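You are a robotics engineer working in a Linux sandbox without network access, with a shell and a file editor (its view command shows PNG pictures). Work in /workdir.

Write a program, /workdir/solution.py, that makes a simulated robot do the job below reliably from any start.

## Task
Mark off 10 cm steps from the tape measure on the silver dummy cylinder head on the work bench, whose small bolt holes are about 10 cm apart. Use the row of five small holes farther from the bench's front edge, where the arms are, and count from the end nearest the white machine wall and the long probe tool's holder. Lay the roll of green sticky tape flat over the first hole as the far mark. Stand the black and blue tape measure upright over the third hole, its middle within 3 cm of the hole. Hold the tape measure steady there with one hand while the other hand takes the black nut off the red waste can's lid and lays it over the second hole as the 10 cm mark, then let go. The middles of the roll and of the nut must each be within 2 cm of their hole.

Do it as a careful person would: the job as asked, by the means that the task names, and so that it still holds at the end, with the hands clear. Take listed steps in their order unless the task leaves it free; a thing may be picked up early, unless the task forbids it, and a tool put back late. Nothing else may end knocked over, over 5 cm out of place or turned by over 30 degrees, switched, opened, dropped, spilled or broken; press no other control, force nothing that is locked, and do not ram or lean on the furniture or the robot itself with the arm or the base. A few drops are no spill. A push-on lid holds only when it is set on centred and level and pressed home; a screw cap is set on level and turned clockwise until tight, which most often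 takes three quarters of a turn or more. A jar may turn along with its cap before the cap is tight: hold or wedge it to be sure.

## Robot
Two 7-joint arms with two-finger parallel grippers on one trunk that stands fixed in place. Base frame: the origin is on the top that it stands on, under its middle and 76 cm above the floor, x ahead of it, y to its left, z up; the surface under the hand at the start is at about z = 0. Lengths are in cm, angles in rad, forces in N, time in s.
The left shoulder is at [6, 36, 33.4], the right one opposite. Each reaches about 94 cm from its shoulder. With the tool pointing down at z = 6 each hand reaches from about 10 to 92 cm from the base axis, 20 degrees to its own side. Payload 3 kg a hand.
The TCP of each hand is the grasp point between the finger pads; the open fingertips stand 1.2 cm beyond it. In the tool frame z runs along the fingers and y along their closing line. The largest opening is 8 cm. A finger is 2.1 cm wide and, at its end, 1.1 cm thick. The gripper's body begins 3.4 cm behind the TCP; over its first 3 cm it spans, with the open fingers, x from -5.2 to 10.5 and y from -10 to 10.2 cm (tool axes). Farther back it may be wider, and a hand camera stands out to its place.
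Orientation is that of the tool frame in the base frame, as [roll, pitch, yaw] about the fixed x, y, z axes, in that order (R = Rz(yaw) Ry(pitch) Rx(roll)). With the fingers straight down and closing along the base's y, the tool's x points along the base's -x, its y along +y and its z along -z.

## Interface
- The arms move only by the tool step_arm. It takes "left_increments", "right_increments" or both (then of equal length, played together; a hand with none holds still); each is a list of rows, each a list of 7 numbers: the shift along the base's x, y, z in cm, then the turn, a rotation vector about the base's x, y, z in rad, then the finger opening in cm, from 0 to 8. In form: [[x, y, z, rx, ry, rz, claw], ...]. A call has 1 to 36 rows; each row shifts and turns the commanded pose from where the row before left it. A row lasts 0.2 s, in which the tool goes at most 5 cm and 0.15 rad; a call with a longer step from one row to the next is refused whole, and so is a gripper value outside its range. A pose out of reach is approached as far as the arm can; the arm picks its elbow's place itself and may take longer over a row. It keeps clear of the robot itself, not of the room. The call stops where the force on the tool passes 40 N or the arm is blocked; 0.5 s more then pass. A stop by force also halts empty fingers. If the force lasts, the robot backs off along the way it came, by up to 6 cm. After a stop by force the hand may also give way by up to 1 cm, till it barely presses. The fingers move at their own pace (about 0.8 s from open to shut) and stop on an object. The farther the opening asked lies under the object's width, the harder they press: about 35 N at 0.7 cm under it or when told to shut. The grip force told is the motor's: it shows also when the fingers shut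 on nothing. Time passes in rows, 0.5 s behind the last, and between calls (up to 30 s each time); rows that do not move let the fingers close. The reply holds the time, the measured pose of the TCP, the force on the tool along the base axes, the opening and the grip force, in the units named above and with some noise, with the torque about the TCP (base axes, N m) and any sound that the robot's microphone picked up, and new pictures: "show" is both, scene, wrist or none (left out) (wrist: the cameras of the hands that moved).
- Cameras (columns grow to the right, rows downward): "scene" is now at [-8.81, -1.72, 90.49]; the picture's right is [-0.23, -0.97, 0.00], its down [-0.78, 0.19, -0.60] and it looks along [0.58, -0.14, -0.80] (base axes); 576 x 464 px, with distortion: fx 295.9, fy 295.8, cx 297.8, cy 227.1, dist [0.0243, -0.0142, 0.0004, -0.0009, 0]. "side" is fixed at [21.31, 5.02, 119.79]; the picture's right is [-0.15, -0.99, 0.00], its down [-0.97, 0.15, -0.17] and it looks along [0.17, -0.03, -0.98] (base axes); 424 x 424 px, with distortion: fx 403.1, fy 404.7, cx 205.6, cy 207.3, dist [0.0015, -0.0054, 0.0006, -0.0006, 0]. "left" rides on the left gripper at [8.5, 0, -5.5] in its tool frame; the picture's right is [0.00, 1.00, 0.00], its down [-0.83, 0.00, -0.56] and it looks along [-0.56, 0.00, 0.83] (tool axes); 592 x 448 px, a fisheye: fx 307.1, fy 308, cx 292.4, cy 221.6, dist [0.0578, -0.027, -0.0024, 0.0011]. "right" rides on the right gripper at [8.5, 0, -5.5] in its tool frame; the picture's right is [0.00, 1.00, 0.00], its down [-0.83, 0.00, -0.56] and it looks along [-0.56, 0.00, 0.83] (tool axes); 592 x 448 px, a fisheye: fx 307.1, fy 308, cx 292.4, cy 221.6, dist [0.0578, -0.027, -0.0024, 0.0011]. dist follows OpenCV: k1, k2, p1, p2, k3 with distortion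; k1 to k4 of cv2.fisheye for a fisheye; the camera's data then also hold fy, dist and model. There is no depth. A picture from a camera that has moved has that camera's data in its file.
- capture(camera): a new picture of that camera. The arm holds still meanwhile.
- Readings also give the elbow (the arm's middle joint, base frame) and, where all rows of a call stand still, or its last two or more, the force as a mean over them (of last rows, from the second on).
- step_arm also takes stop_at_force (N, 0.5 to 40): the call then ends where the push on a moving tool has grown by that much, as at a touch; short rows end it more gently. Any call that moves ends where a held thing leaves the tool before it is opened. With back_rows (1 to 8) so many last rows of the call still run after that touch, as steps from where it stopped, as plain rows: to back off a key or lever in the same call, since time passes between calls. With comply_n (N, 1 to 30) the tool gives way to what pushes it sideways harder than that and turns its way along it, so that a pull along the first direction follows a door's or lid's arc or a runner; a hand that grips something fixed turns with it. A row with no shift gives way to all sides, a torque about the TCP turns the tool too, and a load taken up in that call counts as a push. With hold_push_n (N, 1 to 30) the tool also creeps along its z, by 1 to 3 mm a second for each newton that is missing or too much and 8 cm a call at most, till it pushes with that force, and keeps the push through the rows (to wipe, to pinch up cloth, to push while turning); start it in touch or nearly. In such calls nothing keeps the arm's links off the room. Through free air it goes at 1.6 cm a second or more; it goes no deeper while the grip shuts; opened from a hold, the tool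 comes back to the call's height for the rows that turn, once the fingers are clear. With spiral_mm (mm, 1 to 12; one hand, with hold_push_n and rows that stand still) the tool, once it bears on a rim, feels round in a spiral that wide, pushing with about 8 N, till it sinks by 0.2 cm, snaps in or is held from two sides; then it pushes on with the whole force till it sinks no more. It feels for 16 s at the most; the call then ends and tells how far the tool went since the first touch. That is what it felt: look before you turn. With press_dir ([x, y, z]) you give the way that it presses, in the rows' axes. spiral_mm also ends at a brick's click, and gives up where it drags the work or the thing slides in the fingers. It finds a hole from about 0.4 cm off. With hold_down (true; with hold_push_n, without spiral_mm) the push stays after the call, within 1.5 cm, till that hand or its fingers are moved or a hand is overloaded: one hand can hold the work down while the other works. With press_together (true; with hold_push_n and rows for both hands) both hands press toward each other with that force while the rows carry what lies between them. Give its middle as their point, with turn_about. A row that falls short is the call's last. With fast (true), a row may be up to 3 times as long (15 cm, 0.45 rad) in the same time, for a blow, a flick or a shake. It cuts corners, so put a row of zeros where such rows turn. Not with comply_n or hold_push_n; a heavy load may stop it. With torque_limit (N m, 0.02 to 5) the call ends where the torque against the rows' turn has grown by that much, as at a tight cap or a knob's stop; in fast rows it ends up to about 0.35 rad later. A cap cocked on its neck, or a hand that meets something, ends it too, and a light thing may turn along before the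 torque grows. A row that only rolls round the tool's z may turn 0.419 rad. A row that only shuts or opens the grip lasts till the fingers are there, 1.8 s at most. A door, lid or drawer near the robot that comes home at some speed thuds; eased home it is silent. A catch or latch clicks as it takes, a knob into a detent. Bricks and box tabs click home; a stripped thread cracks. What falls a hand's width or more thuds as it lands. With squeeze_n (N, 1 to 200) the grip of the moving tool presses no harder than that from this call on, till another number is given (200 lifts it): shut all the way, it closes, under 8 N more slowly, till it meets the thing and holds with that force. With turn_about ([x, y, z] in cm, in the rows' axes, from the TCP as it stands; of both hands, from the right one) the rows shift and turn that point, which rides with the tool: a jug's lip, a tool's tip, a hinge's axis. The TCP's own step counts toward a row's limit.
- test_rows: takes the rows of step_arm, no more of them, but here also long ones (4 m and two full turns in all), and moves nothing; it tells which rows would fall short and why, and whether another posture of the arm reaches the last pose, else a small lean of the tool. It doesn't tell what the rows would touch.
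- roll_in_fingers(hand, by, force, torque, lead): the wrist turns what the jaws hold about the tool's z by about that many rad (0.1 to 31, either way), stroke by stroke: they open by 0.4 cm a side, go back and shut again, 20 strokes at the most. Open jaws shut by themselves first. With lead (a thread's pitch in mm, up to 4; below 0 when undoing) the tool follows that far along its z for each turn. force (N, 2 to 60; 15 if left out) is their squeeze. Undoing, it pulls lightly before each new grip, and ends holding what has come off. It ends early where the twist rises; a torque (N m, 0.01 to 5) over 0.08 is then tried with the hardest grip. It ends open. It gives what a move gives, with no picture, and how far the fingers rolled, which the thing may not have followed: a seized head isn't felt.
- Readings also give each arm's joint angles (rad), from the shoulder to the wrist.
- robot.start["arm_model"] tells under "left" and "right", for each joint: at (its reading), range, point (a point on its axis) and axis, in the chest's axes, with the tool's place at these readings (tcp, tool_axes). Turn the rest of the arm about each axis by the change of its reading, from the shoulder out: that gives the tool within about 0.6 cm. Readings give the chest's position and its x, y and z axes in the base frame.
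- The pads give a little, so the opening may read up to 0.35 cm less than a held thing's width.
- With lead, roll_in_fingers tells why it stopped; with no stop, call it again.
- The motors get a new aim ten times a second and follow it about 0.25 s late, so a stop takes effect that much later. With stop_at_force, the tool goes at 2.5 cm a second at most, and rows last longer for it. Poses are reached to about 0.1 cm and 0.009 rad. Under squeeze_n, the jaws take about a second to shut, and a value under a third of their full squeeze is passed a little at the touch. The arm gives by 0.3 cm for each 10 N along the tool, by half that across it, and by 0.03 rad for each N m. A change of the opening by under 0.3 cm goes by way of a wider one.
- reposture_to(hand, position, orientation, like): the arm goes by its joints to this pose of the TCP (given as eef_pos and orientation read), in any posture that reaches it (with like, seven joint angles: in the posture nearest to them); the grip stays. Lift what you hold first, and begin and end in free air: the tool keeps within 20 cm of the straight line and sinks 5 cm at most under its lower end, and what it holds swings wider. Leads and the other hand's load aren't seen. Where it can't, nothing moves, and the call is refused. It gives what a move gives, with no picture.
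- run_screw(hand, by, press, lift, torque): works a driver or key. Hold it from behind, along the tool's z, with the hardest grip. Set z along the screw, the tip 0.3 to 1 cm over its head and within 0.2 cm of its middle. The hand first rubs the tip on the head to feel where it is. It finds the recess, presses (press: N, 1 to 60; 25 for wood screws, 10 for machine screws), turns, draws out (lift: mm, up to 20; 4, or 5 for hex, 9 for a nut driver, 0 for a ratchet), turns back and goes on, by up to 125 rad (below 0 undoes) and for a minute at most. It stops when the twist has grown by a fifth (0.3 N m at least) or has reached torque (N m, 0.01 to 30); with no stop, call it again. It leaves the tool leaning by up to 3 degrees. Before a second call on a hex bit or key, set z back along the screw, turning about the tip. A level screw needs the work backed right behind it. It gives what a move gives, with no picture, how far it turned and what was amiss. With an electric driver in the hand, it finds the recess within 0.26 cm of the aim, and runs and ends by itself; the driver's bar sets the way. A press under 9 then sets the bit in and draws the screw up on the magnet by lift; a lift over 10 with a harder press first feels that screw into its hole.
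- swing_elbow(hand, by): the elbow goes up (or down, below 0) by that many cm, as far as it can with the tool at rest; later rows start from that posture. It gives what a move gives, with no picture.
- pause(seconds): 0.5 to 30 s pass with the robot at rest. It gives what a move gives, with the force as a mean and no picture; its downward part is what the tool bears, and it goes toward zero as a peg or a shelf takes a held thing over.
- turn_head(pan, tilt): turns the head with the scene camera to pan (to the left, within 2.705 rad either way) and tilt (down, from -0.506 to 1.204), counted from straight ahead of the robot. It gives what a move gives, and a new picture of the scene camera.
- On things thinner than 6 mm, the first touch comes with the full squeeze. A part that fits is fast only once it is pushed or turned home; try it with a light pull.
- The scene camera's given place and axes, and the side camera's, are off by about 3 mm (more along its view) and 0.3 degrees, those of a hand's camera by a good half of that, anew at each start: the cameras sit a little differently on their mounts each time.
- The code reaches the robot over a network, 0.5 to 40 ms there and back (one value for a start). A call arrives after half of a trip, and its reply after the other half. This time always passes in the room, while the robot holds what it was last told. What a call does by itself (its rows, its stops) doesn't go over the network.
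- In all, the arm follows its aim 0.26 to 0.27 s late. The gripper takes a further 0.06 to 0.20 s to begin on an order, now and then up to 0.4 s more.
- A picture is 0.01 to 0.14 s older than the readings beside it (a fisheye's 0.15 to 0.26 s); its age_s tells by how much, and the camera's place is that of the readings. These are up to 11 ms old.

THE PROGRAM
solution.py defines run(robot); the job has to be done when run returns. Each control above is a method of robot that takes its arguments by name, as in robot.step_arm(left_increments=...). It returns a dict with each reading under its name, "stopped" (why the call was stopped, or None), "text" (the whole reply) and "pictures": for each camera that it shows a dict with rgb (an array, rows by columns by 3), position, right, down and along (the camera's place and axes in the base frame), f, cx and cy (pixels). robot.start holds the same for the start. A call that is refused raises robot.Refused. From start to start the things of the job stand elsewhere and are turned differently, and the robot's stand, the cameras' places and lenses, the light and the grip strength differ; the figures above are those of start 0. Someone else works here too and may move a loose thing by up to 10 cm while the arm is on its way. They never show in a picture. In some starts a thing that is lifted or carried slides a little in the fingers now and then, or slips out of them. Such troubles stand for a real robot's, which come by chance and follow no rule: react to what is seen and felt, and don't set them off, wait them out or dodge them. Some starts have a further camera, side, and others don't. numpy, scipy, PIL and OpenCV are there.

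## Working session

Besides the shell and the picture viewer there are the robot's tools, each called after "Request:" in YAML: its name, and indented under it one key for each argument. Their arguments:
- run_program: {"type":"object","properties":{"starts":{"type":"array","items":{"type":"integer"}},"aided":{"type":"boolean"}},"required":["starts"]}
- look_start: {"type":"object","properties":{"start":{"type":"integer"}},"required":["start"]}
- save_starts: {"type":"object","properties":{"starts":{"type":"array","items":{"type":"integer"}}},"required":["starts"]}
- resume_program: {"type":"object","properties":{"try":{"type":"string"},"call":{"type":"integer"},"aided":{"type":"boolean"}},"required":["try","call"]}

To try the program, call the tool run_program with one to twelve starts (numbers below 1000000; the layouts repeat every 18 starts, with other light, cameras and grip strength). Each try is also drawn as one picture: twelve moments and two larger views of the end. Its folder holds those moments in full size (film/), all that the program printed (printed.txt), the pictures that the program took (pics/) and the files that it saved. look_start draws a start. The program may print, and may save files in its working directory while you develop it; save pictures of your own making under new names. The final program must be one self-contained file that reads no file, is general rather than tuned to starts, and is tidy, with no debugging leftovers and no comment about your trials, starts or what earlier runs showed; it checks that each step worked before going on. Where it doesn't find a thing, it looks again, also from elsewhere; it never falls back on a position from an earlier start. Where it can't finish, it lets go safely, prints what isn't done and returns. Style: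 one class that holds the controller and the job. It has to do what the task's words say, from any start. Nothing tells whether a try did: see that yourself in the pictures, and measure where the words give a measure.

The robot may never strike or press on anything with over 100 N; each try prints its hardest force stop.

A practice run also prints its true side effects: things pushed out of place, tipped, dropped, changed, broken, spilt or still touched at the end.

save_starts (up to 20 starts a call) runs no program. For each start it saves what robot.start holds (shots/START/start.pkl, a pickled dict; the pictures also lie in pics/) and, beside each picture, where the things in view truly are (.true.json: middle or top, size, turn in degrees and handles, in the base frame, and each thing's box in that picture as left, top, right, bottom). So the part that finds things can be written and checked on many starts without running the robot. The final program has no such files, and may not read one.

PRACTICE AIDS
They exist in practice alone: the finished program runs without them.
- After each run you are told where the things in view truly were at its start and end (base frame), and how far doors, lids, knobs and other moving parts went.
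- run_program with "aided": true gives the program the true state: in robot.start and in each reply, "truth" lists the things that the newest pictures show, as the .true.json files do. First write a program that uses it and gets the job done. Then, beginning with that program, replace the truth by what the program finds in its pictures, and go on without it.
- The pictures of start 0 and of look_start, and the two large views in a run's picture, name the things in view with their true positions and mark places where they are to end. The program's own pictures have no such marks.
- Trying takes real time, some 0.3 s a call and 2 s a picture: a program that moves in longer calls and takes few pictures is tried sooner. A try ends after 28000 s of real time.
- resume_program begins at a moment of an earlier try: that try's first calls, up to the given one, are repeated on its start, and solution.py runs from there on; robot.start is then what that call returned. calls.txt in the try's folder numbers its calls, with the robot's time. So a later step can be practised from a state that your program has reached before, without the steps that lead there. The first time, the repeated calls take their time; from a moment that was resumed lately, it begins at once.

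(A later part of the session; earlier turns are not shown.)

```bash
cd /workdir && cat src/e_job.py src/f_run.py src/z_dev.py
```

```text
    # ---- Taking and putting ----

    def hole(self, thing):
        return self.head.middle - HOLE_OF[thing] * PITCH * self.head.axes[:, 1]

    def on_lid(self, thing):
        return self.clues[thing][2] > DISH_Z - 1 and apart(self.clues[thing], self.can) < LID_R

    def grips(self, thing, hand, place):
        """The ways to grip a thing as it rests, such that it can be set down again."""
        lines, opening, leans, twists, slants, _, _ = GRIPS[thing]
        directions = lines[:, :3] @ place.axes.T
        line, lean, twist, slant, share = combinations(
            np.flatnonzero(abs(directions[:, 2]) < 0.6), leans, twists, slants, (0, 0.55, 1, -0.55))
        (x, y, z), (play, costs) = directions[line].T, lines[line, 4:].T
        yaw = usable_yaw(hand, np.degrees(np.arctan2(-x, y)) + twist)
        side = np.degrees(np.arcsin(z)) + slant
        poses = np.c_[np.tile(place.middle, (len(yaw), 1)), yaw, lean, side]
        tools = tool_axes(poses)
        back = PAD + np.maximum(extent(thing, -tools[..., 2] @ place.axes) - THROAT + play / 2, 0)
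        poses = shifted(poses, (share * play)[:, None] * tools[..., 0] - back[:, None] * tools[..., 2])
        tips = carried(finger_balls(FINGER_TIP, 2 * HALF[thing][1] + 0.5), poses)
        floor = np.maximum(self.floor_under(tips[..., :3]), place.middle[2] - extent(thing, -place.axes[2]))
        rise = np.maximum((floor - tips[..., 2] + tips[..., 3]).max(1) + 0.3 * (thing != NUT), 0)
        poses = shifted(poses, rise[:, None] * UP)
        needs, landing = landing_leans(thing, tools.swapaxes(1, 2) @ place.axes)
        costs = (costs + 0.012 * abs(lean) + 0.1 * abs(side) + 0.06 * abs(slant) + 0.05 * abs(twist)
                 + 0.003 * abs(yaw) + 0.6 * abs(share * play) + 1.6 * rise / HALF[thing][2]
                 + (landing + 0.04 * np.maximum(abs(needs) - 20, 0)).min(1))
        return Choices(np.where(rise < 1.6, costs, np.inf), poses, backed(poses, HOVER), opening)

    @staticmethod
    def holds(thing, hand, place):
        """The ways to hold the standing tape measure that leave the second hole free."""
        lean, yaw = combinations((12, 15, 18), usable_yaw(hand, heading_of(place.axes) % 180))
        poses = np.c_[place.middle + 1.5 * UP - 0.8 * turned(yaw)[..., 0], yaw, lean, 0 * yaw]
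        return Choices(0.1 * abs(lean - 18), poses, backed(poses, HOVER), 6.0)

    def landings(self, hand, load, spot):
        """The ways to set a load down on a spot; the tape measure is to stand along the row."""
        thing, (middle, axes), _ = load
        leans, costs = landing_leans(thing, axes)
        side, turn, share = combinations(np.flatnonzero(np.isfinite(costs)), np.arange(0, 360, 5),
                                         np.linspace(-1, 1, 9))
        yaw = usable_yaw(hand, heading_of(self.head.axes) + turn)
        lean = leans[side] + share * GRIPS[thing].tip
        poses = np.c_[np.tile(spot, (len(yaw), 1)), yaw, lean, 0 * yaw]
        tools = tool_axes(poses)
        landed = tools @ axes
        poses = shifted(poses, extent(thing, -landed[:, 2])[:, None] * UP - tools @ middle)
        costs = costs[side] + 2.5 * abs(share) + 0.03 * np.maximum(abs(lean) - 20, 0)
        costs += 0.02 * abs(yaw + 90) if self.steadying else 0.003 * abs(yaw)
        if thing == TAPE:
            askew = np.arccos(np.minimum(abs(landed[..., 0] @ self.head.axes[:, 1]), 1))
            costs += np.minimum(6 * askew, 3) + 2 * np.maximum(landed[:, 0, 2], 0)
        return Choices(costs, poses, shifted(poses, LIFT * UP), parting(load))

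    def prospect(self, thing, hand, start, joints):
        """The cost of taking a thing to its hole from a stance."""
        other = self.other_arm(hand) if self.steadying else None
        choices = self.grips(thing, hand, self.seen[thing])
        cost, index, joints = self.rate(hand, thing, choices, start, joints, other)
        if index is None:
            return np.inf
        landings = self.landings(hand, load_of(thing, self.seen[thing], choices.poses[index]),
                                 self.hole(thing))
        return cost + min(self.rate(hand, thing, landings, choices.hovers[index], joints, other)[0], 20)

    def make_ready(self, thing):
        """Picks the hand and the posture that suit the thing best, and sends the other hand aside."""
        stances = [(hand, posture) for hand in self.free_hands()
                   for posture in (None, ELBOW_IN[hand], ELBOW_OUT[hand])]
        costs = [(self.prospect(thing, hand, self.aim[hand], self.joints(hand)) if posture is None
                  else self.prospect(thing, hand, REST[hand], np.array(posture)) + 0.3) + (hand == "left")
                 for hand, posture in stances]
        if np.isinf(min(costs)):
            del self.seen[thing]
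            raise Trouble(f"there is no room for a hand at the {thing}")
        hand, posture = stances[int(np.argmin(costs))]
        if other_hand(hand) in self.free_hands():
            self.travel(other_hand(hand), ASIDE[other_hand(hand)])
        if posture is not None:
            self.rest(hand, posture)
        return hand

    def approach(self, thing, hand, grips):
        """Brings open fingers just over the thing, following it if it has been moved."""
        for attempt in range(TRIES):
            place = self.seen[thing]
            choices = grips(thing, hand, place)
            chosen, way = self.choose(hand, thing, choices)
            self.set_claw(hand, choices.opening)
            self.move(hand, *way)
            pose, along = chosen, tool_axes(chosen)[:, 2]
            depth = (chosen[:3] - place.middle) @ along + extent(thing, -along @ place.axes) + TIP
            for back in (HOVER, max(depth + 1, LIFT)):
                self.move(hand, backed(pose, back), pace=1.5)
                now = self.sight(thing, hand)
                if now is None or has_moved(thing, place, now, 1 + attempt / 3):
                    self.move(hand, backed(pose, HOVER))
                    break
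                pose = shifted(chosen, now.middle - place.middle)
            else:
                self.move(hand, backed(pose, back), pace=1.0)
                return pose
            if now is None:
                raise Trouble(f"the {thing} is no longer where it was")
        raise Trouble(f"the {thing} doesn't stay in one place")

    def clasp(self, thing, hand):
        """Shuts the fingers. Returns the thing as a load if they sit squarely on it, else None."""
        if thing == NUT:
            self.set_claw(hand, 2.1)
            self.feel(hand, shifted(self.aim[hand], -0.8 * UP), pace=0.06, force=2.5)
            self.move(hand, shifted(self.aim[hand], 0.06 * UP))
        self.set_claw(hand, 0.0)
        load = load_of(thing, self.seen[thing], self.measured(hand))
        return load if -0.4 - 0.04 * load.width < self.opening(hand) - load.width < 0.09 * load.width else None

    def deepen(self, hand, load):
        """Slides the nut to the flat middle of the lid, where the fingers get lower, and takes it anew."""
        way = np.array([self.aim[hand], np.r_[self.can, self.aim[hand][2:]]])
        body = self.hand_balls(hand, load.width, tips=False)
        if self.sweep(hand, way[None], self.joints(hand), body, ignore=NUT)[0] < 0.3:
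            return load
        self.feel(hand, way[1], pace=0.2, force=5.0)
        self.seen[NUT] = place_of(load, self.measured(hand))
        return self.clasp(NUT, hand)

    def grip(self, thing, hand, grips):
        """Closes the hand on the thing where it rests, and returns it as a load."""
        pose, opening, load = self.approach(thing, hand, grips), self.claw[hand], None
        if thing == NUT:
            self.feel(hand, shifted(pose, UP), pace=0.25)
            self.feel(hand, shifted(pose, -0.5 * UP), pace=0.08, force=2.5)
        else:
            self.feel(hand, pose, pace=0.25, force=4.0)
        if self.aim[hand][2] < pose[2] + max(0.6, 0.3 * HALF[thing][2]):
            load = self.clasp(thing, hand)
        if load and thing == NUT and self.on_lid(NUT):
            load = self.deepen(hand, load)
        if load is None:
            self.set_claw(hand, opening)
            self.move(hand, backed(self.aim[hand], HOVER), pace=1.5)
            raise Trouble(f"the fingers missed the {thing}")
        self.failures = 0
        return load

    def put(self, hand, spot):
        """Carries the held thing to the spot, lowers it till it rests there and lets go."""
        load = self.held[hand]
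        pose, way = self.choose(hand, load.thing, self.landings(hand, load, spot))
        self.move(hand, *way, pace=2.5)
        self.feel(hand, shifted(pose, UP), pace=0.25)
        self.set_down(hand, shifted(pose, -2 * UP))

    def set_down(self, hand, lowest):
        """Lowers the load till it sinks no more, opens the fingers and draws them back."""
        for _ in range(TRIES):
            before = self.aim[hand][2]
            if not self.feel(hand, lowest, pace=0.1) or before - self.aim[hand][2] < 0.1:
                break
        load = self.held.pop(hand)
        self.seen[load.thing] = place_of(load, self.measured(hand))
        self.clues[load.thing] = self.seen[load.thing].middle
        self.set_claw(hand, parting(load))
        self.move(hand, backed(self.aim[hand], HOVER), pace=1.5)

    def put_back(self, hand):
        """Returns the load to where it was taken from, or else sets it down under the hand."""
        thing = self.held[hand].thing
        spot = self.clues[thing] - HALF[thing][2] * UP
        with suppress(Trouble):
            self.put(hand, spot)
        if hand in self.held:
            self.set_down(hand, shifted(self.aim[hand], -self.aim[hand][2] * UP))

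    # ---- The job ----

    def in_place(self, thing):
        """Tells whether the thing was laid and is seen to rest over its hole the right way up."""
        if thing in self.unlaid or thing not in self.seen:
            return False
        middle, axes = self.seen[thing]
        squareness = abs(axes[2, 2])
        if thing == TAPE:
            squareness = min(axes[2, 2], abs(axes[:, 0] @ self.head.axes[:, 1]))
        return (apart(middle, self.hole(thing)) < 0.7 * TOLERANCE[thing] and squareness > 0.95
                and abs(middle[2] - PLATE_Z - HALF[thing][2]) < 1.2)

    def bring(self, thing, offset=0.0):
        """Takes the thing, puts it over its hole or that far beyond, and looks where it lies."""
        self.inspected = False
        hand = self.make_ready(thing)
        self.held[hand] = self.grip(thing, hand, self.grips)
        del self.seen[thing]
        self.unlaid.add(thing)
        self.put(hand, self.hole(thing) + offset * self.head.axes[:, 0])
        place = self.sight(thing, hand)
        if not offset and (place is None or apart(place.middle, self.hole(thing)) < 0.5 * TOLERANCE[thing]):
            self.unlaid.remove(thing)

    def steady_tape(self):
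        self.travel("left", ASIDE["left"])
        self.rest("right", ELBOW_OUT["right"])
        self.grip(TAPE, "right", self.holds)
        self.steadying = True

    def release_tape(self):
        """Lets go of the tape measure once the other hand is out of the way."""
        with suppress(Trouble):
            self.travel("left", REST["left"])
        self.steadying = False
        self.set_claw("right", 6.0)
        self.move("right", backed(self.aim["right"], HOVER), pace=1.5)

    def inspect(self):
        """Looks over all three marks."""
        self.travel("right", np.r_[self.hole(NUT) + 18 * UP, 0, 0, 0])
        view = self.look("right")
        for thing in HOLE_OF:
            self.find(thing, view, self.hole(thing), 12)
        self.inspected = True

    def missing(self):
        return [thing for thing in HOLE_OF if not self.in_place(thing)]

    def step(self):
        """Does the first part of the job that isn't done."""
        missing = self.missing()
        stranded = missing == [NUT] and self.failures > 2 and not self.on_lid(NUT)
        if self.steadying and (missing != [NUT] or stranded or self.opening("right") < HALF[TAPE][1]):
            self.release_tape()
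        elif not missing:
            self.inspect()
        elif missing[0] not in self.seen:
            self.search(missing[0])
        elif stranded:
            self.bring(NUT, offset=3.0)
        elif missing == [NUT] and not self.steadying:
            self.steady_tape()
        else:
            self.bring(missing[0])

    def recover(self):
        """After a trouble: shuns the pose that failed and gets the hand empty and clear."""
        hand = self.mover
        if self.attempt is not None:
            self.shunned.append(self.attempt)
        if hand in self.held:
            self.put_back(hand)
        elif hand in self.free_hands() and self.room_gaps(self.aim[hand][:3]) < 10:
            self.feel(hand, backed(self.aim[hand], 6), pace=0.5, force=8.0)

    def work(self):
        self.survey()
        for _ in range(MOST_STEPS):
            if self.inspected and not self.missing():
                return
            if self.failures > MOST_FAILURES:
                break
            self.attempt = None
            try:
                self.step()
            except self.troubles as trouble:
                print(f"Trying again: {trouble}.")
                self.failures += 1
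                with suppress(*self.troubles):
                    self.recover()
        raise GiveUp("too many tries have failed")

    def withdraw(self):
        """Lets go of all that the hands hold and takes them clear."""
        for hand in list(self.held):
            with suppress(*self.troubles):
                self.put_back(hand)
        with suppress(*self.troubles):
            if self.steadying:
                self.release_tape()
        for hand in HANDS:
            with suppress(*self.troubles):
                self.travel(hand, REST[hand])

    def run(self):
        try:
            self.work()
        except (GiveUp, *self.troubles) as reason:
            print(f"Giving up: {reason}.")
        self.withdraw()
        for thing in self.missing():
            print(f"Not done: the {thing} isn't seen over hole {HOLE_OF[thing] + 1}.")
        if not self.missing():
            print("Done: the roll, the nut and the tape measure mark the first three holes.")


def run(robot):
    Marker(robot).run()


import pickle,time
NAMES={'insulating tape':ROLL,'tape measure':TAPE,'black nut':NUT,'setting bar':BAR,'waste can lid':CAN,'steel oil pot':POT}
LOG=open('log.txt','w')
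def log(*a): print(*a,file=LOG,flush=True)
def r1(a,n=1): return np.round(a,n).tolist()
class Spy:
    def __init__(s,r): s.r=r; s.last=None; s.calls=0; s.start=r.start; s.Refused=r.Refused
    def __getattr__(s,k):
        def f(**a): s.calls+=1; s.last=getattr(s.r,k)(**a); return s.last
        return f
KEYS='aim claw head can seen clues held unlaid steadying inspected failures mover attempt shunned state arms'.split()
def plain(v):
    if isinstance(v,Place): return ('P',v.middle,v.axes)
    if isinstance(v,Load): return ('L',v.thing,plain(v.place),v.width)
    if isinstance(v,dict): return {k:plain(x) for k,x in v.items() if k not in('pictures','truth','text')}
    return v
def rich(v):
    if isinstance(v,tuple) and v[0]=='P': return Place(*v[1:])
    if isinstance(v,tuple) and v[0]=='L': return Load(v[1],rich(v[2]),v[3])
    if isinstance(v,dict): return {k:rich(x) for k,x in v.items()}
    return v
class Dev(Marker):
    n=0; T={}
    def look(s,hand):
        v=Marker.look(s,hand); o=s.robot.last; T=o.get('truth') or []; T=T['things'] if isinstance(T,dict) else T
        s.T={t['name']:t for t in T}; s.n+=1
        pickle.dump(dict(cam=hand,pic=o['pictures'][hand],truth=s.T,held=dict((h,v[0]) for h,v in s.held.items()),opening={h:s.opening(h) for h in HANDS},aim={h:s.measured(h) for h in HANDS}),open(f'snap{s.n:03d}.pkl','wb'))
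        return v
    def find(s,thing,view,around,reach):
        p=Marker.find(s,thing,view,around,reach); t=[t for n,t in s.T.items() if NAMES.get(n)==thing]
        sc,q=s.fits[0] if s.fits else (0,Place(np.zeros(3),np.eye(3)))
        sec=max([a for a,o in s.fits if apart(o.middle,q.middle)>2.5],default=0)
        log(f' find#{s.n} {thing} {"" if p else "NOT "}{sc:.2f}/{sec:.2f} {r1(q.middle,2)} yaw {heading_of(q.axes):.0f} tilt {np.degrees(np.arccos(np.clip(q.axes[2,2],-1,1))):.0f}',*([f"| err {r1(q.middle-t[0]['centre'],2)} yaw {t[0].get('yaw')} tilt {t[0].get('tilt')}"] if t else []))
        return p
    def step(s):
        pickle.dump({k:plain(getattr(s,k)) for k in KEYS},open(f'state{s.robot.calls:03d}.pkl','wb'))
        log('STEP call',s.robot.calls,'t',s.state['t'],'missing',s.missing(),'steady',s.steadying,'cpu %.0f'%time.process_time())
        try: Marker.step(s)
        except s.troubles as e: log('TROUBLE',e); raise
    def choose(s,hand,thing,ch):
        p,w=Marker.choose(s,hand,thing,ch); log(' choose',hand,thing,r1(p,2),r1(w[:,:4],0)); return p,w
    def in_reach(s,hand,way):
        r=Marker.in_reach(s,hand,way)
        if not r: log(' not in reach',s.robot.test_rows(**{hand+'_increments':s.rows(hand,way)})['text']); print('NIR',hand)
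        return r
    def play(s,hand,poses,**k):
        try: r=Marker.play(s,hand,poses,**k)
        finally:
            st=s.state; notes=[l for l in st['text'].split('\n') if any(w in l for w in('leant','sound','hardest','heard','slid','short','thud'))]
            log(f"  t{st['t']} {hand} {r1(s.measured(hand),2)} w{s.opening(hand)} F{st[hand+'_ft_force']} M{st[hand+'_torque']} q {r1(s.joints(hand))}",(st['stopped'] or '')[:110],notes or '')
        return r
RESUME=None
def make(robot,cls):
    spy=Spy(robot)
    if RESUME is None: return cls(spy)
    import base64
    st=pickle.loads(base64.b64decode(RESUME[1])); spy.start={**st['state'],**robot.start}; m=cls(spy); spy.calls=RESUME[0]
    for k,v in st.items(): setattr(m,k,rich(v))
    m.state.update(robot.start); m.survey=lambda:None
    return m
def run(robot):
    m=make(robot,Dev); m.run()
    print('END t',m.state['t'],'cpu %.0f'%time.process_time(),'hole1',m.head and r1(m.head.middle))
```

```bash
cd /workdir && ls runs | tail -15; d=$(ls -d runs/015*35* 2>/dev/null | head -1); echo $d; grep -v "^  t" $d/log.txt | cut -c1-200 | tail -120
```

```text
014_start25
014_start26
014_start27
015_start28
015_start29
015_start30
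015_start31
015_start32
015_start33
015_start34
015_start35
015_start36
015_start37
015_start38
015_start39
runs/015_start35
 find#1 sponge 0.58/0.21 [34.98, 10.96, 1.6] yaw 98 tilt 0
 find#1 roll 0.96/0.51 [45.31, 11.07, 0.9] yaw -10 tilt 0 | err [-0.29, -0.13, -0.1] yaw 170.0 tilt 0
 find#2 cylinder head 0.97/0.78 [37.71, -11.73, 11.4] yaw -0 tilt 0
 find#2 setting bar 0.80/0.71 [49.87, -31.45, 0.8] yaw 91 tilt 0 | err [-0.13, -0.45, 0.0] yaw -89.0 tilt 0
 find#2 tape measure 0.80/0.26 [60.79, -44.77, 3.37] yaw -90 tilt 0 | err [-0.01, -0.37, 0.07] yaw -90.0 tilt 1
 find#2 nut 0.75/0.50 [47.93, 28.35, 26.38] yaw 48 tilt 0 | err [-0.17, -0.05, -0.02] yaw -65.0 tilt 0
STEP call 8 t 10.6 missing ['roll', 'tape measure', 'nut'] steady False cpu 31
 choose right roll [45.31, 11.07, 1.5, 30.21, 0.0, 0.0] [[41.0, -34.0, 42.0, -0.0], [44.0, -23.0, 33.0, 0.0], [46.0, -19.0, 25.0, 7.0], [46.0, -13.0, 22.0, 11.0], [45.0, 9.0, 10.0, 33.0], [45.0, 11.0,
 find#3 roll 1.02/0.63 [45.73, 11.05, 0.9] yaw -9 tilt 0 | err [0.13, -0.15, -0.1] yaw 170.0 tilt 0
 find#4 roll 0.62/0.28 [49.17, 6.38, 1.0] yaw 40 tilt 2 | err [0.17, -0.22, -0.0] yaw 170.0 tilt 0
 choose right roll [49.26, 6.38, 1.63, -0.07, -10.0, 0.13] [[46.0, 11.0, 10.0, 30.0], [45.0, 9.0, 10.0, 32.0], [48.0, 6.0, 8.0, 26.0], [49.0, 6.0, 9.0, 25.0], [49.0, 5.0, 10.0, -1.0], [51.0, 6.0, 10.0
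 find#5 roll 1.02/0.15 [49.04, 6.38, 1.0] yaw 42 tilt 2 | err [0.04, -0.22, -0.0] yaw 170.0 tilt 0
 find#6 roll 1.03/0.21 [49.05, 6.4, 1.0] yaw 41 tilt 2 | err [0.05, -0.2, -0.0] yaw 170.0 tilt 0
 choose right roll [37.85, -11.73, 12.95, -0.07, -11.72, -0.0] [[49.0, 6.0, 4.0, -0.0], [50.0, 1.0, 12.0, 0.0], [50.0, -0.0, 13.0, -0.0], [50.0, -2.0, 14.0, -4.0], [46.0, -7.0, 18.0, 0.0], [38.0, -12.
 find#7 roll 1.03/0.40 [37.68, -11.86, 12.3] yaw -11 tilt 0 | err [-0.02, -0.16, -0.1] yaw 169.0 tilt 0
STEP call 34 t 159.5 missing ['tape measure', 'nut'] steady False cpu 106
 choose right tape measure [60.79, -44.77, 4.79, -89.74, 0.0, 0.0] [[40.0, -12.0, 22.0, 0.0], [44.0, -18.0, 20.0, -18.0], [48.0, -25.0, 19.0, -36.0], [52.0, -32.0, 17.0, -54.0], [57.0, -38.0, 15.0, -7
 find#8 tape measure 0.72/0.21 [60.77, -44.47, 3.37] yaw -90 tilt 0 | err [-0.03, -0.07, 0.07] yaw -90.0 tilt 1
 find#9 tape measure 0.68/0.21 [60.92, -44.47, 3.37] yaw -86 tilt 0 | err [0.12, -0.07, 0.07] yaw -90.0 tilt 1
 choose right tape measure [37.69, -31.01, 16.24, -90.07, -0.11, -0.0] [[61.0, -44.0, 7.0, -90.0], [59.0, -38.0, 10.0, -89.0], [55.0, -36.0, 13.0, -87.0], [50.0, -35.0, 17.0, -83.0], [49.0, -34.0, 19.
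TROUBLE the tape measure slipped out of the right hand
STEP call 46 t 249.1 missing ['tape measure', 'nut'] steady False cpu 166
 choose right tape measure [40.41, -29.58, 36.78, -80.0, 6.0, 0.0] [[41.0, -32.0, 25.0, -89.0], [41.0, -31.0, 27.0, -87.0], [41.0, -31.0, 30.0, -86.0], [41.0, -30.0, 32.0, -84.0], [40.0, -30.0, 34.0, 
 find#10 tape measure 0.56/0.32 [45.93, -34.01, 3.37] yaw -85 tilt 0 | err [-0.07, -0.21, 0.07] yaw -87.0 tilt 1
STEP call 50 t 255.7 missing ['tape measure', 'nut'] steady False cpu 174
 choose right tape measure [46.41, -33.97, 3.94, 4.67, -40.0, 0.0] [[40.0, -30.0, 37.0, -80.0], [43.0, -30.0, 32.0, -63.0], [45.0, -31.0, 26.0, -46.0], [47.0, -32.0, 21.0, -29.0], [50.0, -33.0, 16.0, 
 find#11 tape measure 0.88/0.39 [45.93, -33.95, 3.37] yaw -88 tilt 0 | err [-0.07, -0.15, 0.07] yaw -87.0 tilt 1
 find#12 tape measure 0.91/0.36 [45.95, -33.93, 3.51] yaw -87 tilt 2 | err [-0.05, -0.13, 0.21] yaw -87.0 tilt 1
 choose right tape measure [38.12, -30.83, 15.39, -0.07, -39.78, -0.0] [[46.0, -34.0, 7.0, 5.0], [50.0, -34.0, 9.0, 0.0], [49.0, -33.0, 14.0, -4.0], [49.0, -32.0, 17.0, -1.0], [43.0, -32.0, 18.0, 3.0]
TROUBLE the tape measure slipped out of the right hand
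STEP call 62 t 328.0 missing ['tape measure', 'nut'] steady False cpu 217
 choose right tape measure [47.56, -33.83, 26.98, 0.0, 6.0, 0.0] [[54.0, -34.0, 13.0, 0.0], [52.0, -34.0, 16.0, 0.0], [51.0, -34.0, 19.0, 0.0], [50.0, -34.0, 22.0, 0.0], [49.0, -34.0, 24.0, 0.0], [48.
 find#13 tape measure NOT 0.47/0.32 [45.62, -34.45, 3.37] yaw -86 tilt 0 | err [0.02, -0.25, 0.07] yaw -85.0 tilt 1
 choose right tape measure [43.48, -36.12, 25.38, 80.0, 6.0, 0.0] [[48.0, -34.0, 27.0, 0.0], [47.0, -34.0, 27.0, 16.0], [46.0, -35.0, 26.0, 32.0], [45.0, -35.0, 26.0, 48.0], [44.0, -36.0, 26.0, 64.0],
 find#14 tape measure 0.81/0.38 [45.9, -34.27, 3.1] yaw -87 tilt 2 | err [0.3, -0.07, -0.2] yaw -85.0 tilt 1
STEP call 69 t 350.6 missing ['tape measure', 'nut'] steady False cpu 232
 choose right tape measure [46.46, -34.23, 3.78, 182.61, 25.0, 0.97] [[43.0, -36.0, 25.0, 80.0], [45.0, -36.0, 23.0, 101.0], [46.0, -35.0, 20.0, 121.0], [48.0, -35.0, 17.0, 142.0], [49.0, -34.0, 15.0,
 find#15 tape measure 0.82/0.22 [45.64, -34.17, 3.59] yaw -85 tilt 7 | err [0.04, 0.03, 0.29] yaw -85.0 tilt 1
 find#16 tape measure 0.78/0.46 [45.54, -34.18, 3.54] yaw -85 tilt 7 | err [-0.06, 0.02, 0.24] yaw -85.0 tilt 1
 choose right tape measure [38.25, -30.83, 15.53, 179.93, 18.29, 0.0] [[46.0, -34.0, 7.0, 183.0], [51.0, -34.0, 13.0, 172.0], [50.0, -31.0, 17.0, 178.0], [44.0, -30.0, 18.0, 182.0], [39.0, -30.0, 18.0
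 find#17 tape measure 0.90/0.25 [38.0, -30.78, 14.77] yaw -88 tilt 0 | err [0.0, 0.02, 0.07] yaw -88.0 tilt 1
STEP call 87 t 434.1 missing ['nut'] steady False cpu 281
 choose right tape measure [38.02, -31.58, 16.27, 91.69, 18.0, 0.0] [[41.0, -34.0, 42.0, -0.0], [40.0, -34.0, 39.0, 18.0], [40.0, -34.0, 35.0, 37.0], [39.0, -34.0, 32.0, 55.0], [39.0, -34.0, 28.0, 73.
 find#18 tape measure 0.90/0.08 [38.18, -30.46, 14.61] yaw -89 tilt 2 | err [0.18, 0.34, -0.09] yaw -88.0 tilt 1
 find#19 tape measure 0.91/0.30 [38.13, -30.65, 14.77] yaw -87 tilt 0 | err [0.13, 0.15, 0.07] yaw -88.0 tilt 1
STEP call 101 t 486.6 missing ['nut'] steady True cpu 295
 choose left nut [47.56, 28.43, 27.74, -12.25, 4.0, 0.0] [[42.0, 27.0, 55.0, 0.0], [43.0, 27.0, 51.0, -2.0], [44.0, 28.0, 48.0, -5.0], [45.0, 28.0, 44.0, -7.0], [46.0, 28.0, 40.0, -10.0], [47.0, 29.0,
 find#20 nut 0.76/0.27 [47.91, 28.33, 26.38] yaw 55 tilt 0 | err [-0.19, -0.07, -0.02] yaw -65.0 tilt 0
 find#21 nut 0.77/0.19 [48.02, 28.33, 26.38] yaw -7 tilt 0 | err [-0.08, -0.07, -0.02] yaw -65.0 tilt 0
TROUBLE the fingers missed the nut
STEP call 118 t 523.6 missing ['nut'] steady True cpu 303
 choose left nut [47.87, 28.68, 27.72, -66.72, 4.0, 0.0] [[47.0, 28.0, 43.0, -12.0], [47.0, 29.0, 42.0, -23.0], [47.0, 29.0, 40.0, -34.0], [47.0, 29.0, 39.0, -45.0], [47.0, 29.0, 38.0, -56.0], [48.0, 
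 find#22 nut 0.85/0.35 [48.12, 28.22, 26.38] yaw -4 tilt 0 | err [-0.08, 0.02, -0.02] yaw -64.0 tilt 0
 find#23 nut 1.00/0.34 [48.14, 28.14, 26.38] yaw -4 tilt 0 | err [-0.06, -0.06, -0.02] yaw -64.0 tilt 0
 choose left nut [37.7, -20.89, 12.64, -90.07, 3.9, -0.0] [[47.0, 29.0, 30.0, -67.0], [46.0, 28.0, 35.0, -51.0], [45.0, 12.0, 34.0, -62.0], [49.0, -10.0, 22.0, -84.0], [50.0, -19.0, 18.0, -93.0], [38.
TROUBLE the nut slipped out of the left hand
STEP call 138 t 595.3 missing ['nut'] steady True cpu 338
 choose left nut [48.85, -7.35, 12.02, -80.0, 6.0, 0.0] [[49.0, -9.0, 22.0, -83.0], [49.0, -8.0, 20.0, -82.0], [49.0, -8.0, 18.0, -82.0], [49.0, -8.0, 16.0, -81.0], [49.0, -8.0, 14.0, -81.0], [49.0, -
 find#24 nut 0.76/0.27 [48.19, -3.2, 0.89] yaw -18 tilt 0 | err [-0.11, 0.3, 0.49] yaw -78.0 tilt 0
STEP call 142 t 601.0 missing ['nut'] steady True cpu 341
 choose left nut [48.11, -3.22, 1.86, 18.96, -12.0, 0.0] [[41.0, 16.0, 43.0, 0.0], [34.0, 13.0, 44.0, -1.0], [35.0, 6.0, 44.0, -11.0], [36.0, -4.0, 40.0, 3.0], [40.0, -7.0, 38.0, 6.0], [50.0, -3.0, 11
 find#25 nut 0.89/0.27 [48.05, -3.63, 0.89] yaw -18 tilt 0 | err [-0.25, -0.13, 0.49] yaw -78.0 tilt 0
 find#26 nut 0.94/0.21 [47.96, -3.66, 0.89] yaw -18 tilt 0 | err [-0.34, -0.16, 0.49] yaw -78.0 tilt 0
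TROUBLE the fingers missed the nut
STEP call 163 t 694.3 missing ['nut'] steady True cpu 389
 choose left nut [48.05, -3.62, 1.86, -153.55, 12.0, 0.0] [[41.0, 16.0, 43.0, -0.0], [36.0, 11.0, 39.0, -25.0], [34.0, -3.0, 30.0, -59.0], [42.0, -4.0, 20.0, -104.0], [44.0, -3.0, 17.0, -119.0], [50.0
 find#27 nut 0.93/0.24 [49.1, -4.77, 0.38] yaw 36 tilt 0 | err [0.1, 0.13, -0.02] yaw -86.0 tilt 0
 choose left nut [49.39, -4.77, 1.34, -0.64, -12.0, 0.0] [[50.0, -3.0, 11.0, -154.0], [50.0, -3.0, 15.0, -154.0], [50.0, -3.0, 15.0, -1.0], [51.0, -4.0, 15.0, -1.0], [51.0, -5.0, 15.0, -1.0], [51.0, -
 find#28 nut 0.84/0.24 [48.86, -4.93, 0.38] yaw 34 tilt 0 | err [-0.14, -0.03, -0.02] yaw -86.0 tilt 0
 find#29 nut 0.85/0.20 [48.65, -4.95, 0.83] yaw 35 tilt 0 | err [-0.35, -0.05, 0.43] yaw -86.0 tilt 0
TROUBLE the fingers missed the nut
STEP call 191 t 808.8 missing ['nut'] steady True cpu 444
STEP call 197 t 860.0 missing ['nut'] steady False cpu 476
 choose left nut [48.57, -4.96, 1.79, -167.52, 12.0, 0.0] [[41.0, 16.0, 43.0, 0.0], [27.0, 9.0, 50.0, -8.0], [13.0, -5.0, 41.0, -17.0], [37.0, -17.0, 50.0, -54.0], [27.0, -14.0, 45.0, -125.0], [50.0, 
 find#30 nut 0.94/0.39 [49.49, -4.75, 0.83] yaw 101 tilt 0 | err [0.49, 0.15, 0.43] yaw -85.0 tilt 0
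 choose left nut [49.59, -4.71, 1.79, -155.37, 12.0, 0.0] [[50.0, -5.0, 11.0, -168.0], [49.0, -4.0, 11.0, -166.0], [48.0, -5.0, 12.0, -154.0], [48.0, -4.0, 10.0, -157.0], [49.0, -4.0, 10.0, -154.0], [
 find#31 nut 0.95/0.23 [49.08, -4.82, 0.38] yaw 33 tilt 0 | err [0.08, 0.08, -0.02] yaw -85.0 tilt 0
 find#32 nut 0.95/0.27 [48.99, -4.84, 0.38] yaw 33 tilt 0 | err [-0.01, 0.06, -0.02] yaw -85.0 tilt 0
TROUBLE the fingers missed the nut
STEP call 217 t 958.8 missing ['nut'] steady False cpu 531
 choose right nut [49.09, -4.81, 1.34, 197.04, 12.0, 0.0] [[42.0, -45.0, 52.0, 0.0], [49.0, -38.0, 44.0, 28.0], [46.0, -33.0, 37.0, 59.0], [49.0, -16.0, 29.0, 127.0], [44.0, -2.0, 13.0, 192.0], [51.0,
 find#33 nut 0.90/0.35 [48.95, -4.86, 0.38] yaw 32 tilt 0 | err [-0.05, 0.04, -0.02] yaw -85.0 tilt 0
 find#34 nut 0.90/0.35 [48.9, -4.92, 0.38] yaw 32 tilt 0 | err [-0.1, -0.02, -0.02] yaw -85.0 tilt 0
TROUBLE the fingers missed the nut
STEP call 238 t 1066.7 missing ['nut'] steady False cpu 589
 choose left nut [49.19, -4.94, 1.34, -184.55, 12.0, 0.0] [[42.0, 27.0, 55.0, 0.0], [47.0, 19.0, 48.0, -47.0], [36.0, 7.0, 38.0, -75.0], [37.0, -6.0, 27.0, -114.0], [42.0, -0.0, 14.0, -177.0], [51.0, 
 find#35 nut 0.92/0.27 [49.11, -4.89, 0.38] yaw 39 tilt 0 | err [0.11, 0.01, -0.02] yaw -86.0 tilt 0
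 find#36 nut 0.94/0.27 [49.0, -4.88, 0.38] yaw 38 tilt 0 | err [-0.0, 0.02, -0.02] yaw -86.0 tilt 0
TROUBLE the fingers missed the nut
STEP call 258 t 1167.3 missing ['nut'] steady False cpu 640
 choose right nut [49.29, -4.87, 1.34, 0.94, -12.0, 0.0] [[42.0, -45.0, 52.0, 0.0], [44.0, -37.0, 44.0, 0.0], [46.0, -29.0, 35.0, 0.0], [47.0, -21.0, 27.0, 1.0], [49.0, -13.0, 19.0, 1.0], [51.0, -5.0,
 find#37 nut 0.77/0.25 [49.03, -5.09, 0.38] yaw 35 tilt 0 | err [0.03, -0.19, -0.02] yaw -86.0 tilt 0
 find#38 nut 0.82/0.17 [49.03, -5.04, 0.38] yaw 35 tilt 0 | err [0.03, -0.14, -0.02] yaw -86.0 tilt 0
TROUBLE the fingers missed the nut
STEP call 278 t 1251.1 missing ['nut'] steady False cpu 678
 choose right nut [48.95, -5.05, 1.34, 192.16, 12.0, 0.0] [[53.0, -5.0, 16.0, 1.0], [51.0, -6.0, 16.0, 1.0], [47.0, -7.0, 20.0, 7.0], [50.0, -4.0, 16.0, 14.0], [48.0, -4.0, 11.0, 191.0], [51.0, -5.0, 
 find#39 nut 0.88/0.36 [48.96, -5.11, 0.38] yaw 28 tilt 0 | err [-0.04, -0.01, -0.02] yaw -86.0 tilt 0
 find#40 nut 0.90/0.28 [48.88, -5.13, 0.38] yaw -30 tilt 0 | err [-0.12, -0.03, -0.02] yaw -86.0 tilt 0
TROUBLE the fingers missed the nut
STEP call 295 t 1321.5 missing ['nut'] steady False cpu 715
 choose right nut [49.37, -5.26, 1.41, 165.74, 20.0, 0.0] [[51.0, -5.0, 13.0, 192.0], [48.0, -4.0, 14.0, 193.0], [48.0, -7.0, 16.0, 166.0], [49.0, -7.0, 17.0, 138.0], [50.0, -10.0, 11.0, 159.0], [52.0
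 find#41 nut 0.94/0.33 [49.02, -5.12, 0.38] yaw 35 tilt 0 | err [0.02, 0.08, -0.02] yaw -86.0 tilt 0
 find#42 nut 0.94/0.33 [48.95, -5.14, 0.38] yaw 38 tilt 0 | err [-0.05, 0.06, -0.02] yaw -86.0 tilt 0
 choose right nut [41.18, -20.88, 12.97, 219.93, 19.99, 0.0] [[50.0, -5.0, 4.0, 166.0], [52.0, -12.0, 11.0, 180.0], [51.0, -16.0, 16.0, 186.0], [51.0, -21.0, 17.0, 206.0], [50.0, -24.0, 16.0, 208.0], 
 find#43 nut 0.91/0.40 [40.54, -21.31, 11.74] yaw 101 tilt 0 | err [-0.06, -0.01, -0.06] yaw -20.0 tilt 0
STEP call 316 t 1401.3 missing ['nut'] steady False cpu 757
 choose right tape measure [38.17, -31.45, 16.27, 92.6, 18.0, 0.0] [[41.0, -34.0, 42.0, -0.0], [40.0, -34.0, 38.0, 18.0], [40.0, -34.0, 35.0, 37.0], [39.0, -34.0, 32.0, 55.0], [39.0, -34.0, 28.0, 74.0
 find#44 tape measure 0.87/0.25 [38.34, -30.79, 14.77] yaw -89 tilt 0 | err [0.14, 0.01, 0.07] yaw -88.0 tilt 1
 find#45 tape measure 0.91/0.27 [38.32, -30.78, 14.77] yaw -88 tilt 0 | err [0.12, 0.02, 0.07] yaw -88.0 tilt 1
STEP call 331 t 1453.9 missing ['nut'] steady True cpu 770
 choose left nut [40.52, -21.21, 12.75, -79.07, 12.0, -0.18] [[42.0, 27.0, 55.0, 0.0], [42.0, 18.0, 48.0, -16.0], [41.0, 8.0, 42.0, -32.0], [41.0, -1.0, 35.0, -47.0], [41.0, -10.0, 28.0, -63.0], [40.0
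 find#46 nut 0.95/0.35 [40.51, -21.17, 11.78] yaw 42 tilt 0 | err [-0.09, 0.13, -0.02] yaw -20.0 tilt 0
 find#47 nut 0.91/0.45 [40.53, -21.26, 11.78] yaw 42 tilt 0 | err [-0.07, 0.04, -0.02] yaw -20.0 tilt 0
 choose left nut [37.7, -21.22, 12.79, -90.07, 12.32, -0.0] [[40.0, -21.0, 15.0, -79.0], [40.0, -21.0, 15.0, -81.0], [39.0, -21.0, 15.0, -83.0], [39.0, -21.0, 15.0, -86.0], [38.0, -21.0, 15.0, -88.0],
 find#48 nut 0.80/0.35 [37.63, -21.0, 11.93] yaw 30 tilt 0 | err [-0.07, 0.3, 0.13] yaw -30.0 tilt 0
STEP call 352 t 1498.7 missing [] steady True cpu 780
STEP call 356 t 1512.4 missing [] steady False cpu 780
 find#49 roll 1.01/0.35 [37.68, -11.83, 12.3] yaw -21 tilt 0 | err [-0.02, -0.13, -0.1] yaw 169.0 tilt 0
 find#49 tape measure 0.80/0.31 [38.28, -31.11, 14.77] yaw -86 tilt 0 | err [0.08, -0.31, 0.07] yaw -88.0 tilt 1
 find#49 nut 0.91/0.61 [37.73, -21.5, 11.78] yaw 25 tilt 0 | err [0.03, -0.2, -0.02] yaw -30.0 tilt 0
```

```bash
cd /workdir && awk '/STEP call 142/,/STEP call 316/' runs/015_start35/log.txt | grep -v "choose" | cut -c1-150 | sed 's/ q .*//' | grep -B9 "TROUBLE" | grep -v "^--" | cut -c1-140 | head -90
```

```text
  t675.9 left [48.34, -3.53, 4.31, 18.76, -12.03, -0.2] w3.0 F[-0.2, 0.0, -0.7] M[-0.01, 0.03, -0.01]
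  t677.9 left [47.91, -3.7, 2.82, 18.76, -12.03, -0.2] w3.0 F[-0.2, 0.7, 0.6] M[0.0, 0.02, 0.03]
  t680.8 left [47.99, -3.67, 2.09, 18.73, -12.03, -0.09] w3.0 F[-0.1, -0.5, 0.1] M[0.01, 0.03, 0.0]
  t682.1 left [47.99, -3.67, 2.09, 18.73, -12.03, -0.09] w2.05 F[-0.3, 0.4, -0.2] M[0.0, 0.02, 0.01]
  t683.5 left [47.92, -3.65, 2.08, 18.82, -11.97, 0.03] w2.05 F[0.2, -0.2, 1.7] M[0.09, 0.05, 0.01]
  t684.9 left [47.92, -3.64, 2.09, 18.82, -11.97, 0.03] w2.05 F[0.2, -0.5, 1.0] M[0.05, 0.04, 0.02]
  t686.6 left [47.94, -3.64, 2.18, 18.82, -11.97, 0.03] w0.0 F[-0.6, 0.8, 3.6] M[0.05, -0.03, -0.01]
  t688.2 left [47.96, -3.63, 2.14, 18.85, -11.92, -0.09] w3.0 F[0.5, 0.3, 1.9] M[-0.03, -0.05, 0.03]
  t691.3 left [49.71, -3.02, 11.05, 18.82, -11.97, 0.03] w3.0 F[0.0, 0.3, 0.1] M[-0.02, 0.01, 0.0]
TROUBLE the fingers missed the nut
  t789.9 left [49.49, -4.83, 4.23, -0.68, -11.92, 0.09] w2.96 F[0.3, -0.1, 0.5] M[0.03, -0.01, -0.03]
  t791.9 left [48.97, -4.93, 2.76, -0.68, -11.92, 0.09] w2.96 F[0.8, -0.3, 0.2] M[0.01, -0.02, 0.0]
  t796.3 left [49.09, -4.91, 1.39, -0.68, -11.92, 0.09] w2.96 F[-0.4, 0.3, 0.2] M[-0.02, -0.01, -0.03]
  t797.6 left [49.09, -4.9, 1.39, -0.68, -11.92, 0.09] w2.05 F[0.5, -0.1, 0.4] M[0.01, 0.02, -0.01]
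  t798.7 left [49.09, -4.91, 1.39, -0.68, -11.92, 0.09] w2.05 F[0.1, 0.2, 0.1] M[0.01, -0.02, 0.04]
  t800.0 left [49.01, -4.89, 1.47, -0.68, -11.92, 0.09] w2.05 F[0.3, -0.4, 0.4] M[0.02, -0.01, -0.01]
  t801.4 left [49.01, -4.89, 1.47, -0.68, -11.92, 0.09] w1.77 F[-0.1, -0.9, 0.2] M[0.02, -0.01, 0.01]
  t802.7 left [49.02, -4.89, 1.46, -0.68, -11.92, 0.09] w2.96 F[0.0, 0.3, -0.2] M[0.02, 0.02, 0.01]
  t805.9 left [50.83, -4.87, 10.23, -0.68, -11.92, 0.09] w2.96 F[-0.3, 0.3, -0.2] M[0.02, 0.02, 0.02]
TROUBLE the fingers missed the nut
  t938.8 left [51.18, -3.87, 10.58, -155.31, 12.09, -0.03] w2.96 F[0.2, -0.1, 0.1] M[-0.01, -0.05, -0.01]
  t939.7 left [51.17, -3.88, 10.58, -155.31, 12.09, -0.03] w2.96 F[0.0, 0.6, 0.5] M[0.0, 0.01, -0.05]
 find#31 nut 0.95/0.23 [49.08, -4.82, 0.38] yaw 33 tilt 0 | err [0.08, 0.08, -0.02] yaw -85.0 tilt 0
  t945.1 left [49.44, -4.46, 3.76, -155.31, 12.09, -0.03] w2.96 F[-0.1, -0.2, 0.0] M[0.0, 0.04, 0.01]
 find#32 nut 0.95/0.27 [48.99, -4.84, 0.38] yaw 33 tilt 0 | err [-0.01, 0.06, -0.02] yaw -85.0 tilt 0
  t948.9 left [49.45, -4.46, 3.77, -155.31, 12.09, -0.03] w2.96 F[1.1, -0.2, 0.3] M[0.01, -0.01, 0.01]
  t950.9 left [49.0, -4.71, 2.34, -155.31, 12.09, -0.03] w2.96 F[0.2, 0.4, -0.4] M[0.01, -0.04, 0.02]
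  t952.5 left [49.0, -4.72, 2.11, -155.32, 12.09, -0.09] w2.96 F[-0.4, 0.6, -0.3] M[0.02, 0.01, 0.01]
  t955.6 left [50.76, -3.93, 10.89, -155.31, 12.09, -0.03] w2.96 F[0.2, 0.2, -0.1] M[0.02, -0.01, -0.01]
TROUBLE the fingers missed the nut
  t1049.9 right [49.6, -4.79, 3.73, 197.49, 11.29, -0.48] w2.99 F[0.7, 0.8, 0.1] M[-0.01, -0.02, -0.03]
  t1051.8 right [49.01, -4.95, 2.2, 197.49, 11.4, -0.48] w2.99 F[0.0, 0.1, 0.1] M[-0.04, 0.02, 0.0]
  t1055.0 right [49.09, -4.93, 1.38, 197.49, 11.29, -0.48] w2.99 F[-0.4, 0.3, 0.9] M[0.0, 0.02, 0.01]
  t1056.3 right [49.09, -4.93, 1.38, 197.49, 11.4, -0.48] w2.04 F[0.0, -0.4, 0.2] M[0.01, 0.0, 0.01]
  t1057.4 right [49.08, -4.92, 1.38, 197.49, 11.4, -0.48] w2.04 F[-0.4, 0.1, 0.4] M[-0.01, -0.02, -0.01]
  t1058.7 right [49.09, -4.92, 1.38, 197.49, 11.4, -0.48] w2.04 F[0.7, -0.1, 0.2] M[-0.01, -0.02, 0.04]
  t1060.3 right [49.07, -4.91, 1.5, 197.49, 11.46, -0.2] w1.72 F[-0.8, 0.2, 1.3] M[-0.02, 0.0, 0.01]
  t1061.6 right [49.07, -4.91, 1.5, 197.49, 11.46, -0.2] w3.04 F[0.5, 0.4, 0.1] M[-0.01, 0.01, -0.01]
  t1064.8 right [50.76, -4.44, 10.32, 197.49, 11.46, -0.2] w3.04 F[0.0, -0.4, 0.1] M[0.03, -0.02, 0.0]
TROUBLE the fingers missed the nut
  t1149.1 left [49.89, -5.02, 3.82, -185.14, 11.8, -0.2] w2.96 F[0.4, 0.4, -0.3] M[-0.02, 0.03, -0.01]
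  t1151.1 left [49.44, -4.89, 2.3, -185.14, 11.8, -0.2] w2.96 F[-0.2, -0.2, 0.5] M[0.02, 0.0, 0.01]
  t1154.4 left [49.38, -4.93, 1.4, -185.14, 11.8, -0.2] w2.96 F[-0.1, 0.7, 0.1] M[0.0, -0.02, 0.01]
  t1155.9 left [49.38, -4.93, 1.4, -185.14, 11.8, -0.2] w2.05 F[0.4, 0.8, 0.7] M[0.01, 0.04, -0.01]
  t1157.2 left [49.38, -4.93, 1.4, -185.14, 11.8, -0.2] w2.05 F[0.1, 0.7, 0.0] M[-0.02, -0.01, 0.01]
  t1158.5 left [49.38, -4.91, 1.48, -185.14, 11.8, -0.2] w2.05 F[-0.2, 0.9, -0.3] M[0.01, -0.04, 0.02]
  t1159.9 left [49.38, -4.91, 1.49, -185.14, 11.8, -0.2] w1.74 F[0.0, 0.4, -0.2] M[-0.01, -0.01, 0.02]
  t1161.2 left [49.38, -4.91, 1.48, -185.14, 11.8, -0.2] w3.04 F[0.2, 0.4, 0.1] M[-0.03, 0.0, 0.04]
  t1164.4 left [51.22, -5.08, 10.2, -185.14, 11.8, -0.2] w3.04 F[1.0, 0.4, 0.3] M[0.01, 0.0, 0.02]
TROUBLE the fingers missed the nut
  t1233.2 right [49.91, -5.15, 3.75, 0.87, -11.8, 0.09] w3.04 F[-0.1, 0.5, -0.6] M[-0.01, 0.0, 0.01]
  t1235.2 right [49.42, -5.09, 2.19, 0.87, -11.8, 0.09] w3.04 F[0.0, 0.1, -0.2] M[-0.01, -0.01, -0.01]
  t1238.4 right [49.5, -5.1, 1.39, 0.87, -11.8, 0.09] w3.04 F[-0.9, -0.4, 0.9] M[0.02, -0.01, 0.04]
  t1239.7 right [49.5, -5.1, 1.38, 0.87, -11.8, 0.09] w2.11 F[-0.5, -0.3, 0.5] M[-0.03, 0.02, 0.01]
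  t1241.0 right [49.5, -5.1, 1.38, 0.87, -11.8, 0.09] w2.11 F[0.1, -0.8, 0.0] M[-0.01, 0.02, 0.0]
  t1242.3 right [49.5, -5.1, 1.38, 0.87, -11.8, 0.09] w2.11 F[-0.9, -0.1, 0.1] M[-0.01, -0.02, -0.03]
  t1243.7 right [49.5, -5.1, 1.38, 0.87, -11.8, 0.09] w1.77 F[0.7, -0.2, -0.5] M[-0.02, -0.03, 0.0]
  t1245.0 right [49.5, -5.09, 1.39, 0.87, -11.8, 0.09] w2.98 F[0.0, 0.2, -0.6] M[0.03, -0.01, 0.0]
  t1248.2 right [51.35, -5.14, 10.25, 0.87, -11.8, 0.09] w2.98 F[-0.2, -0.1, -0.9] M[-0.02, 0.01, -0.01]
TROUBLE the fingers missed the nut
  t1304.4 right [49.3, -4.97, 3.78, 192.37, 12.2, -0.03] w2.98 F[-0.3, 0.8, -0.2] M[0.0, 0.0, 0.02]
  t1306.3 right [48.67, -5.14, 2.4, 192.37, 12.2, -0.03] w2.98 F[-0.6, -0.6, 0.1] M[0.02, -0.02, 0.02]
  t1309.7 right [48.78, -5.19, 1.4, 192.37, 12.2, -0.03] w2.98 F[0.4, -0.8, 0.4] M[-0.02, -0.01, -0.01]
  t1311.0 right [48.78, -5.19, 1.4, 192.37, 12.2, -0.03] w2.06 F[0.6, -0.4, -0.4] M[-0.02, -0.01, -0.02]
  t1312.2 right [48.77, -5.19, 1.4, 192.37, 12.2, -0.03] w2.06 F[-0.1, 0.1, 0.5] M[0.03, 0.05, -0.01]
  t1313.5 right [48.86, -5.22, 1.5, 192.37, 12.2, -0.03] w2.06 F[0.0, 0.4, -0.9] M[0.02, 0.0, 0.01]
  t1314.9 right [48.86, -5.21, 1.5, 192.37, 12.2, -0.03] w1.75 F[0.5, 0.5, 0.2] M[0.03, 0.0, -0.03]
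  t1316.2 right [48.78, -5.2, 1.5, 192.37, 12.2, -0.03] w2.95 F[-0.4, 0.4, 0.5] M[0.01, -0.01, 0.03]
  t1319.3 right [50.57, -4.67, 10.3, 192.37, 12.2, -0.03] w2.95 F[0.1, 0.4, 0.1] M[0.03, -0.01, 0.03]
TROUBLE the fingers missed the nut
```

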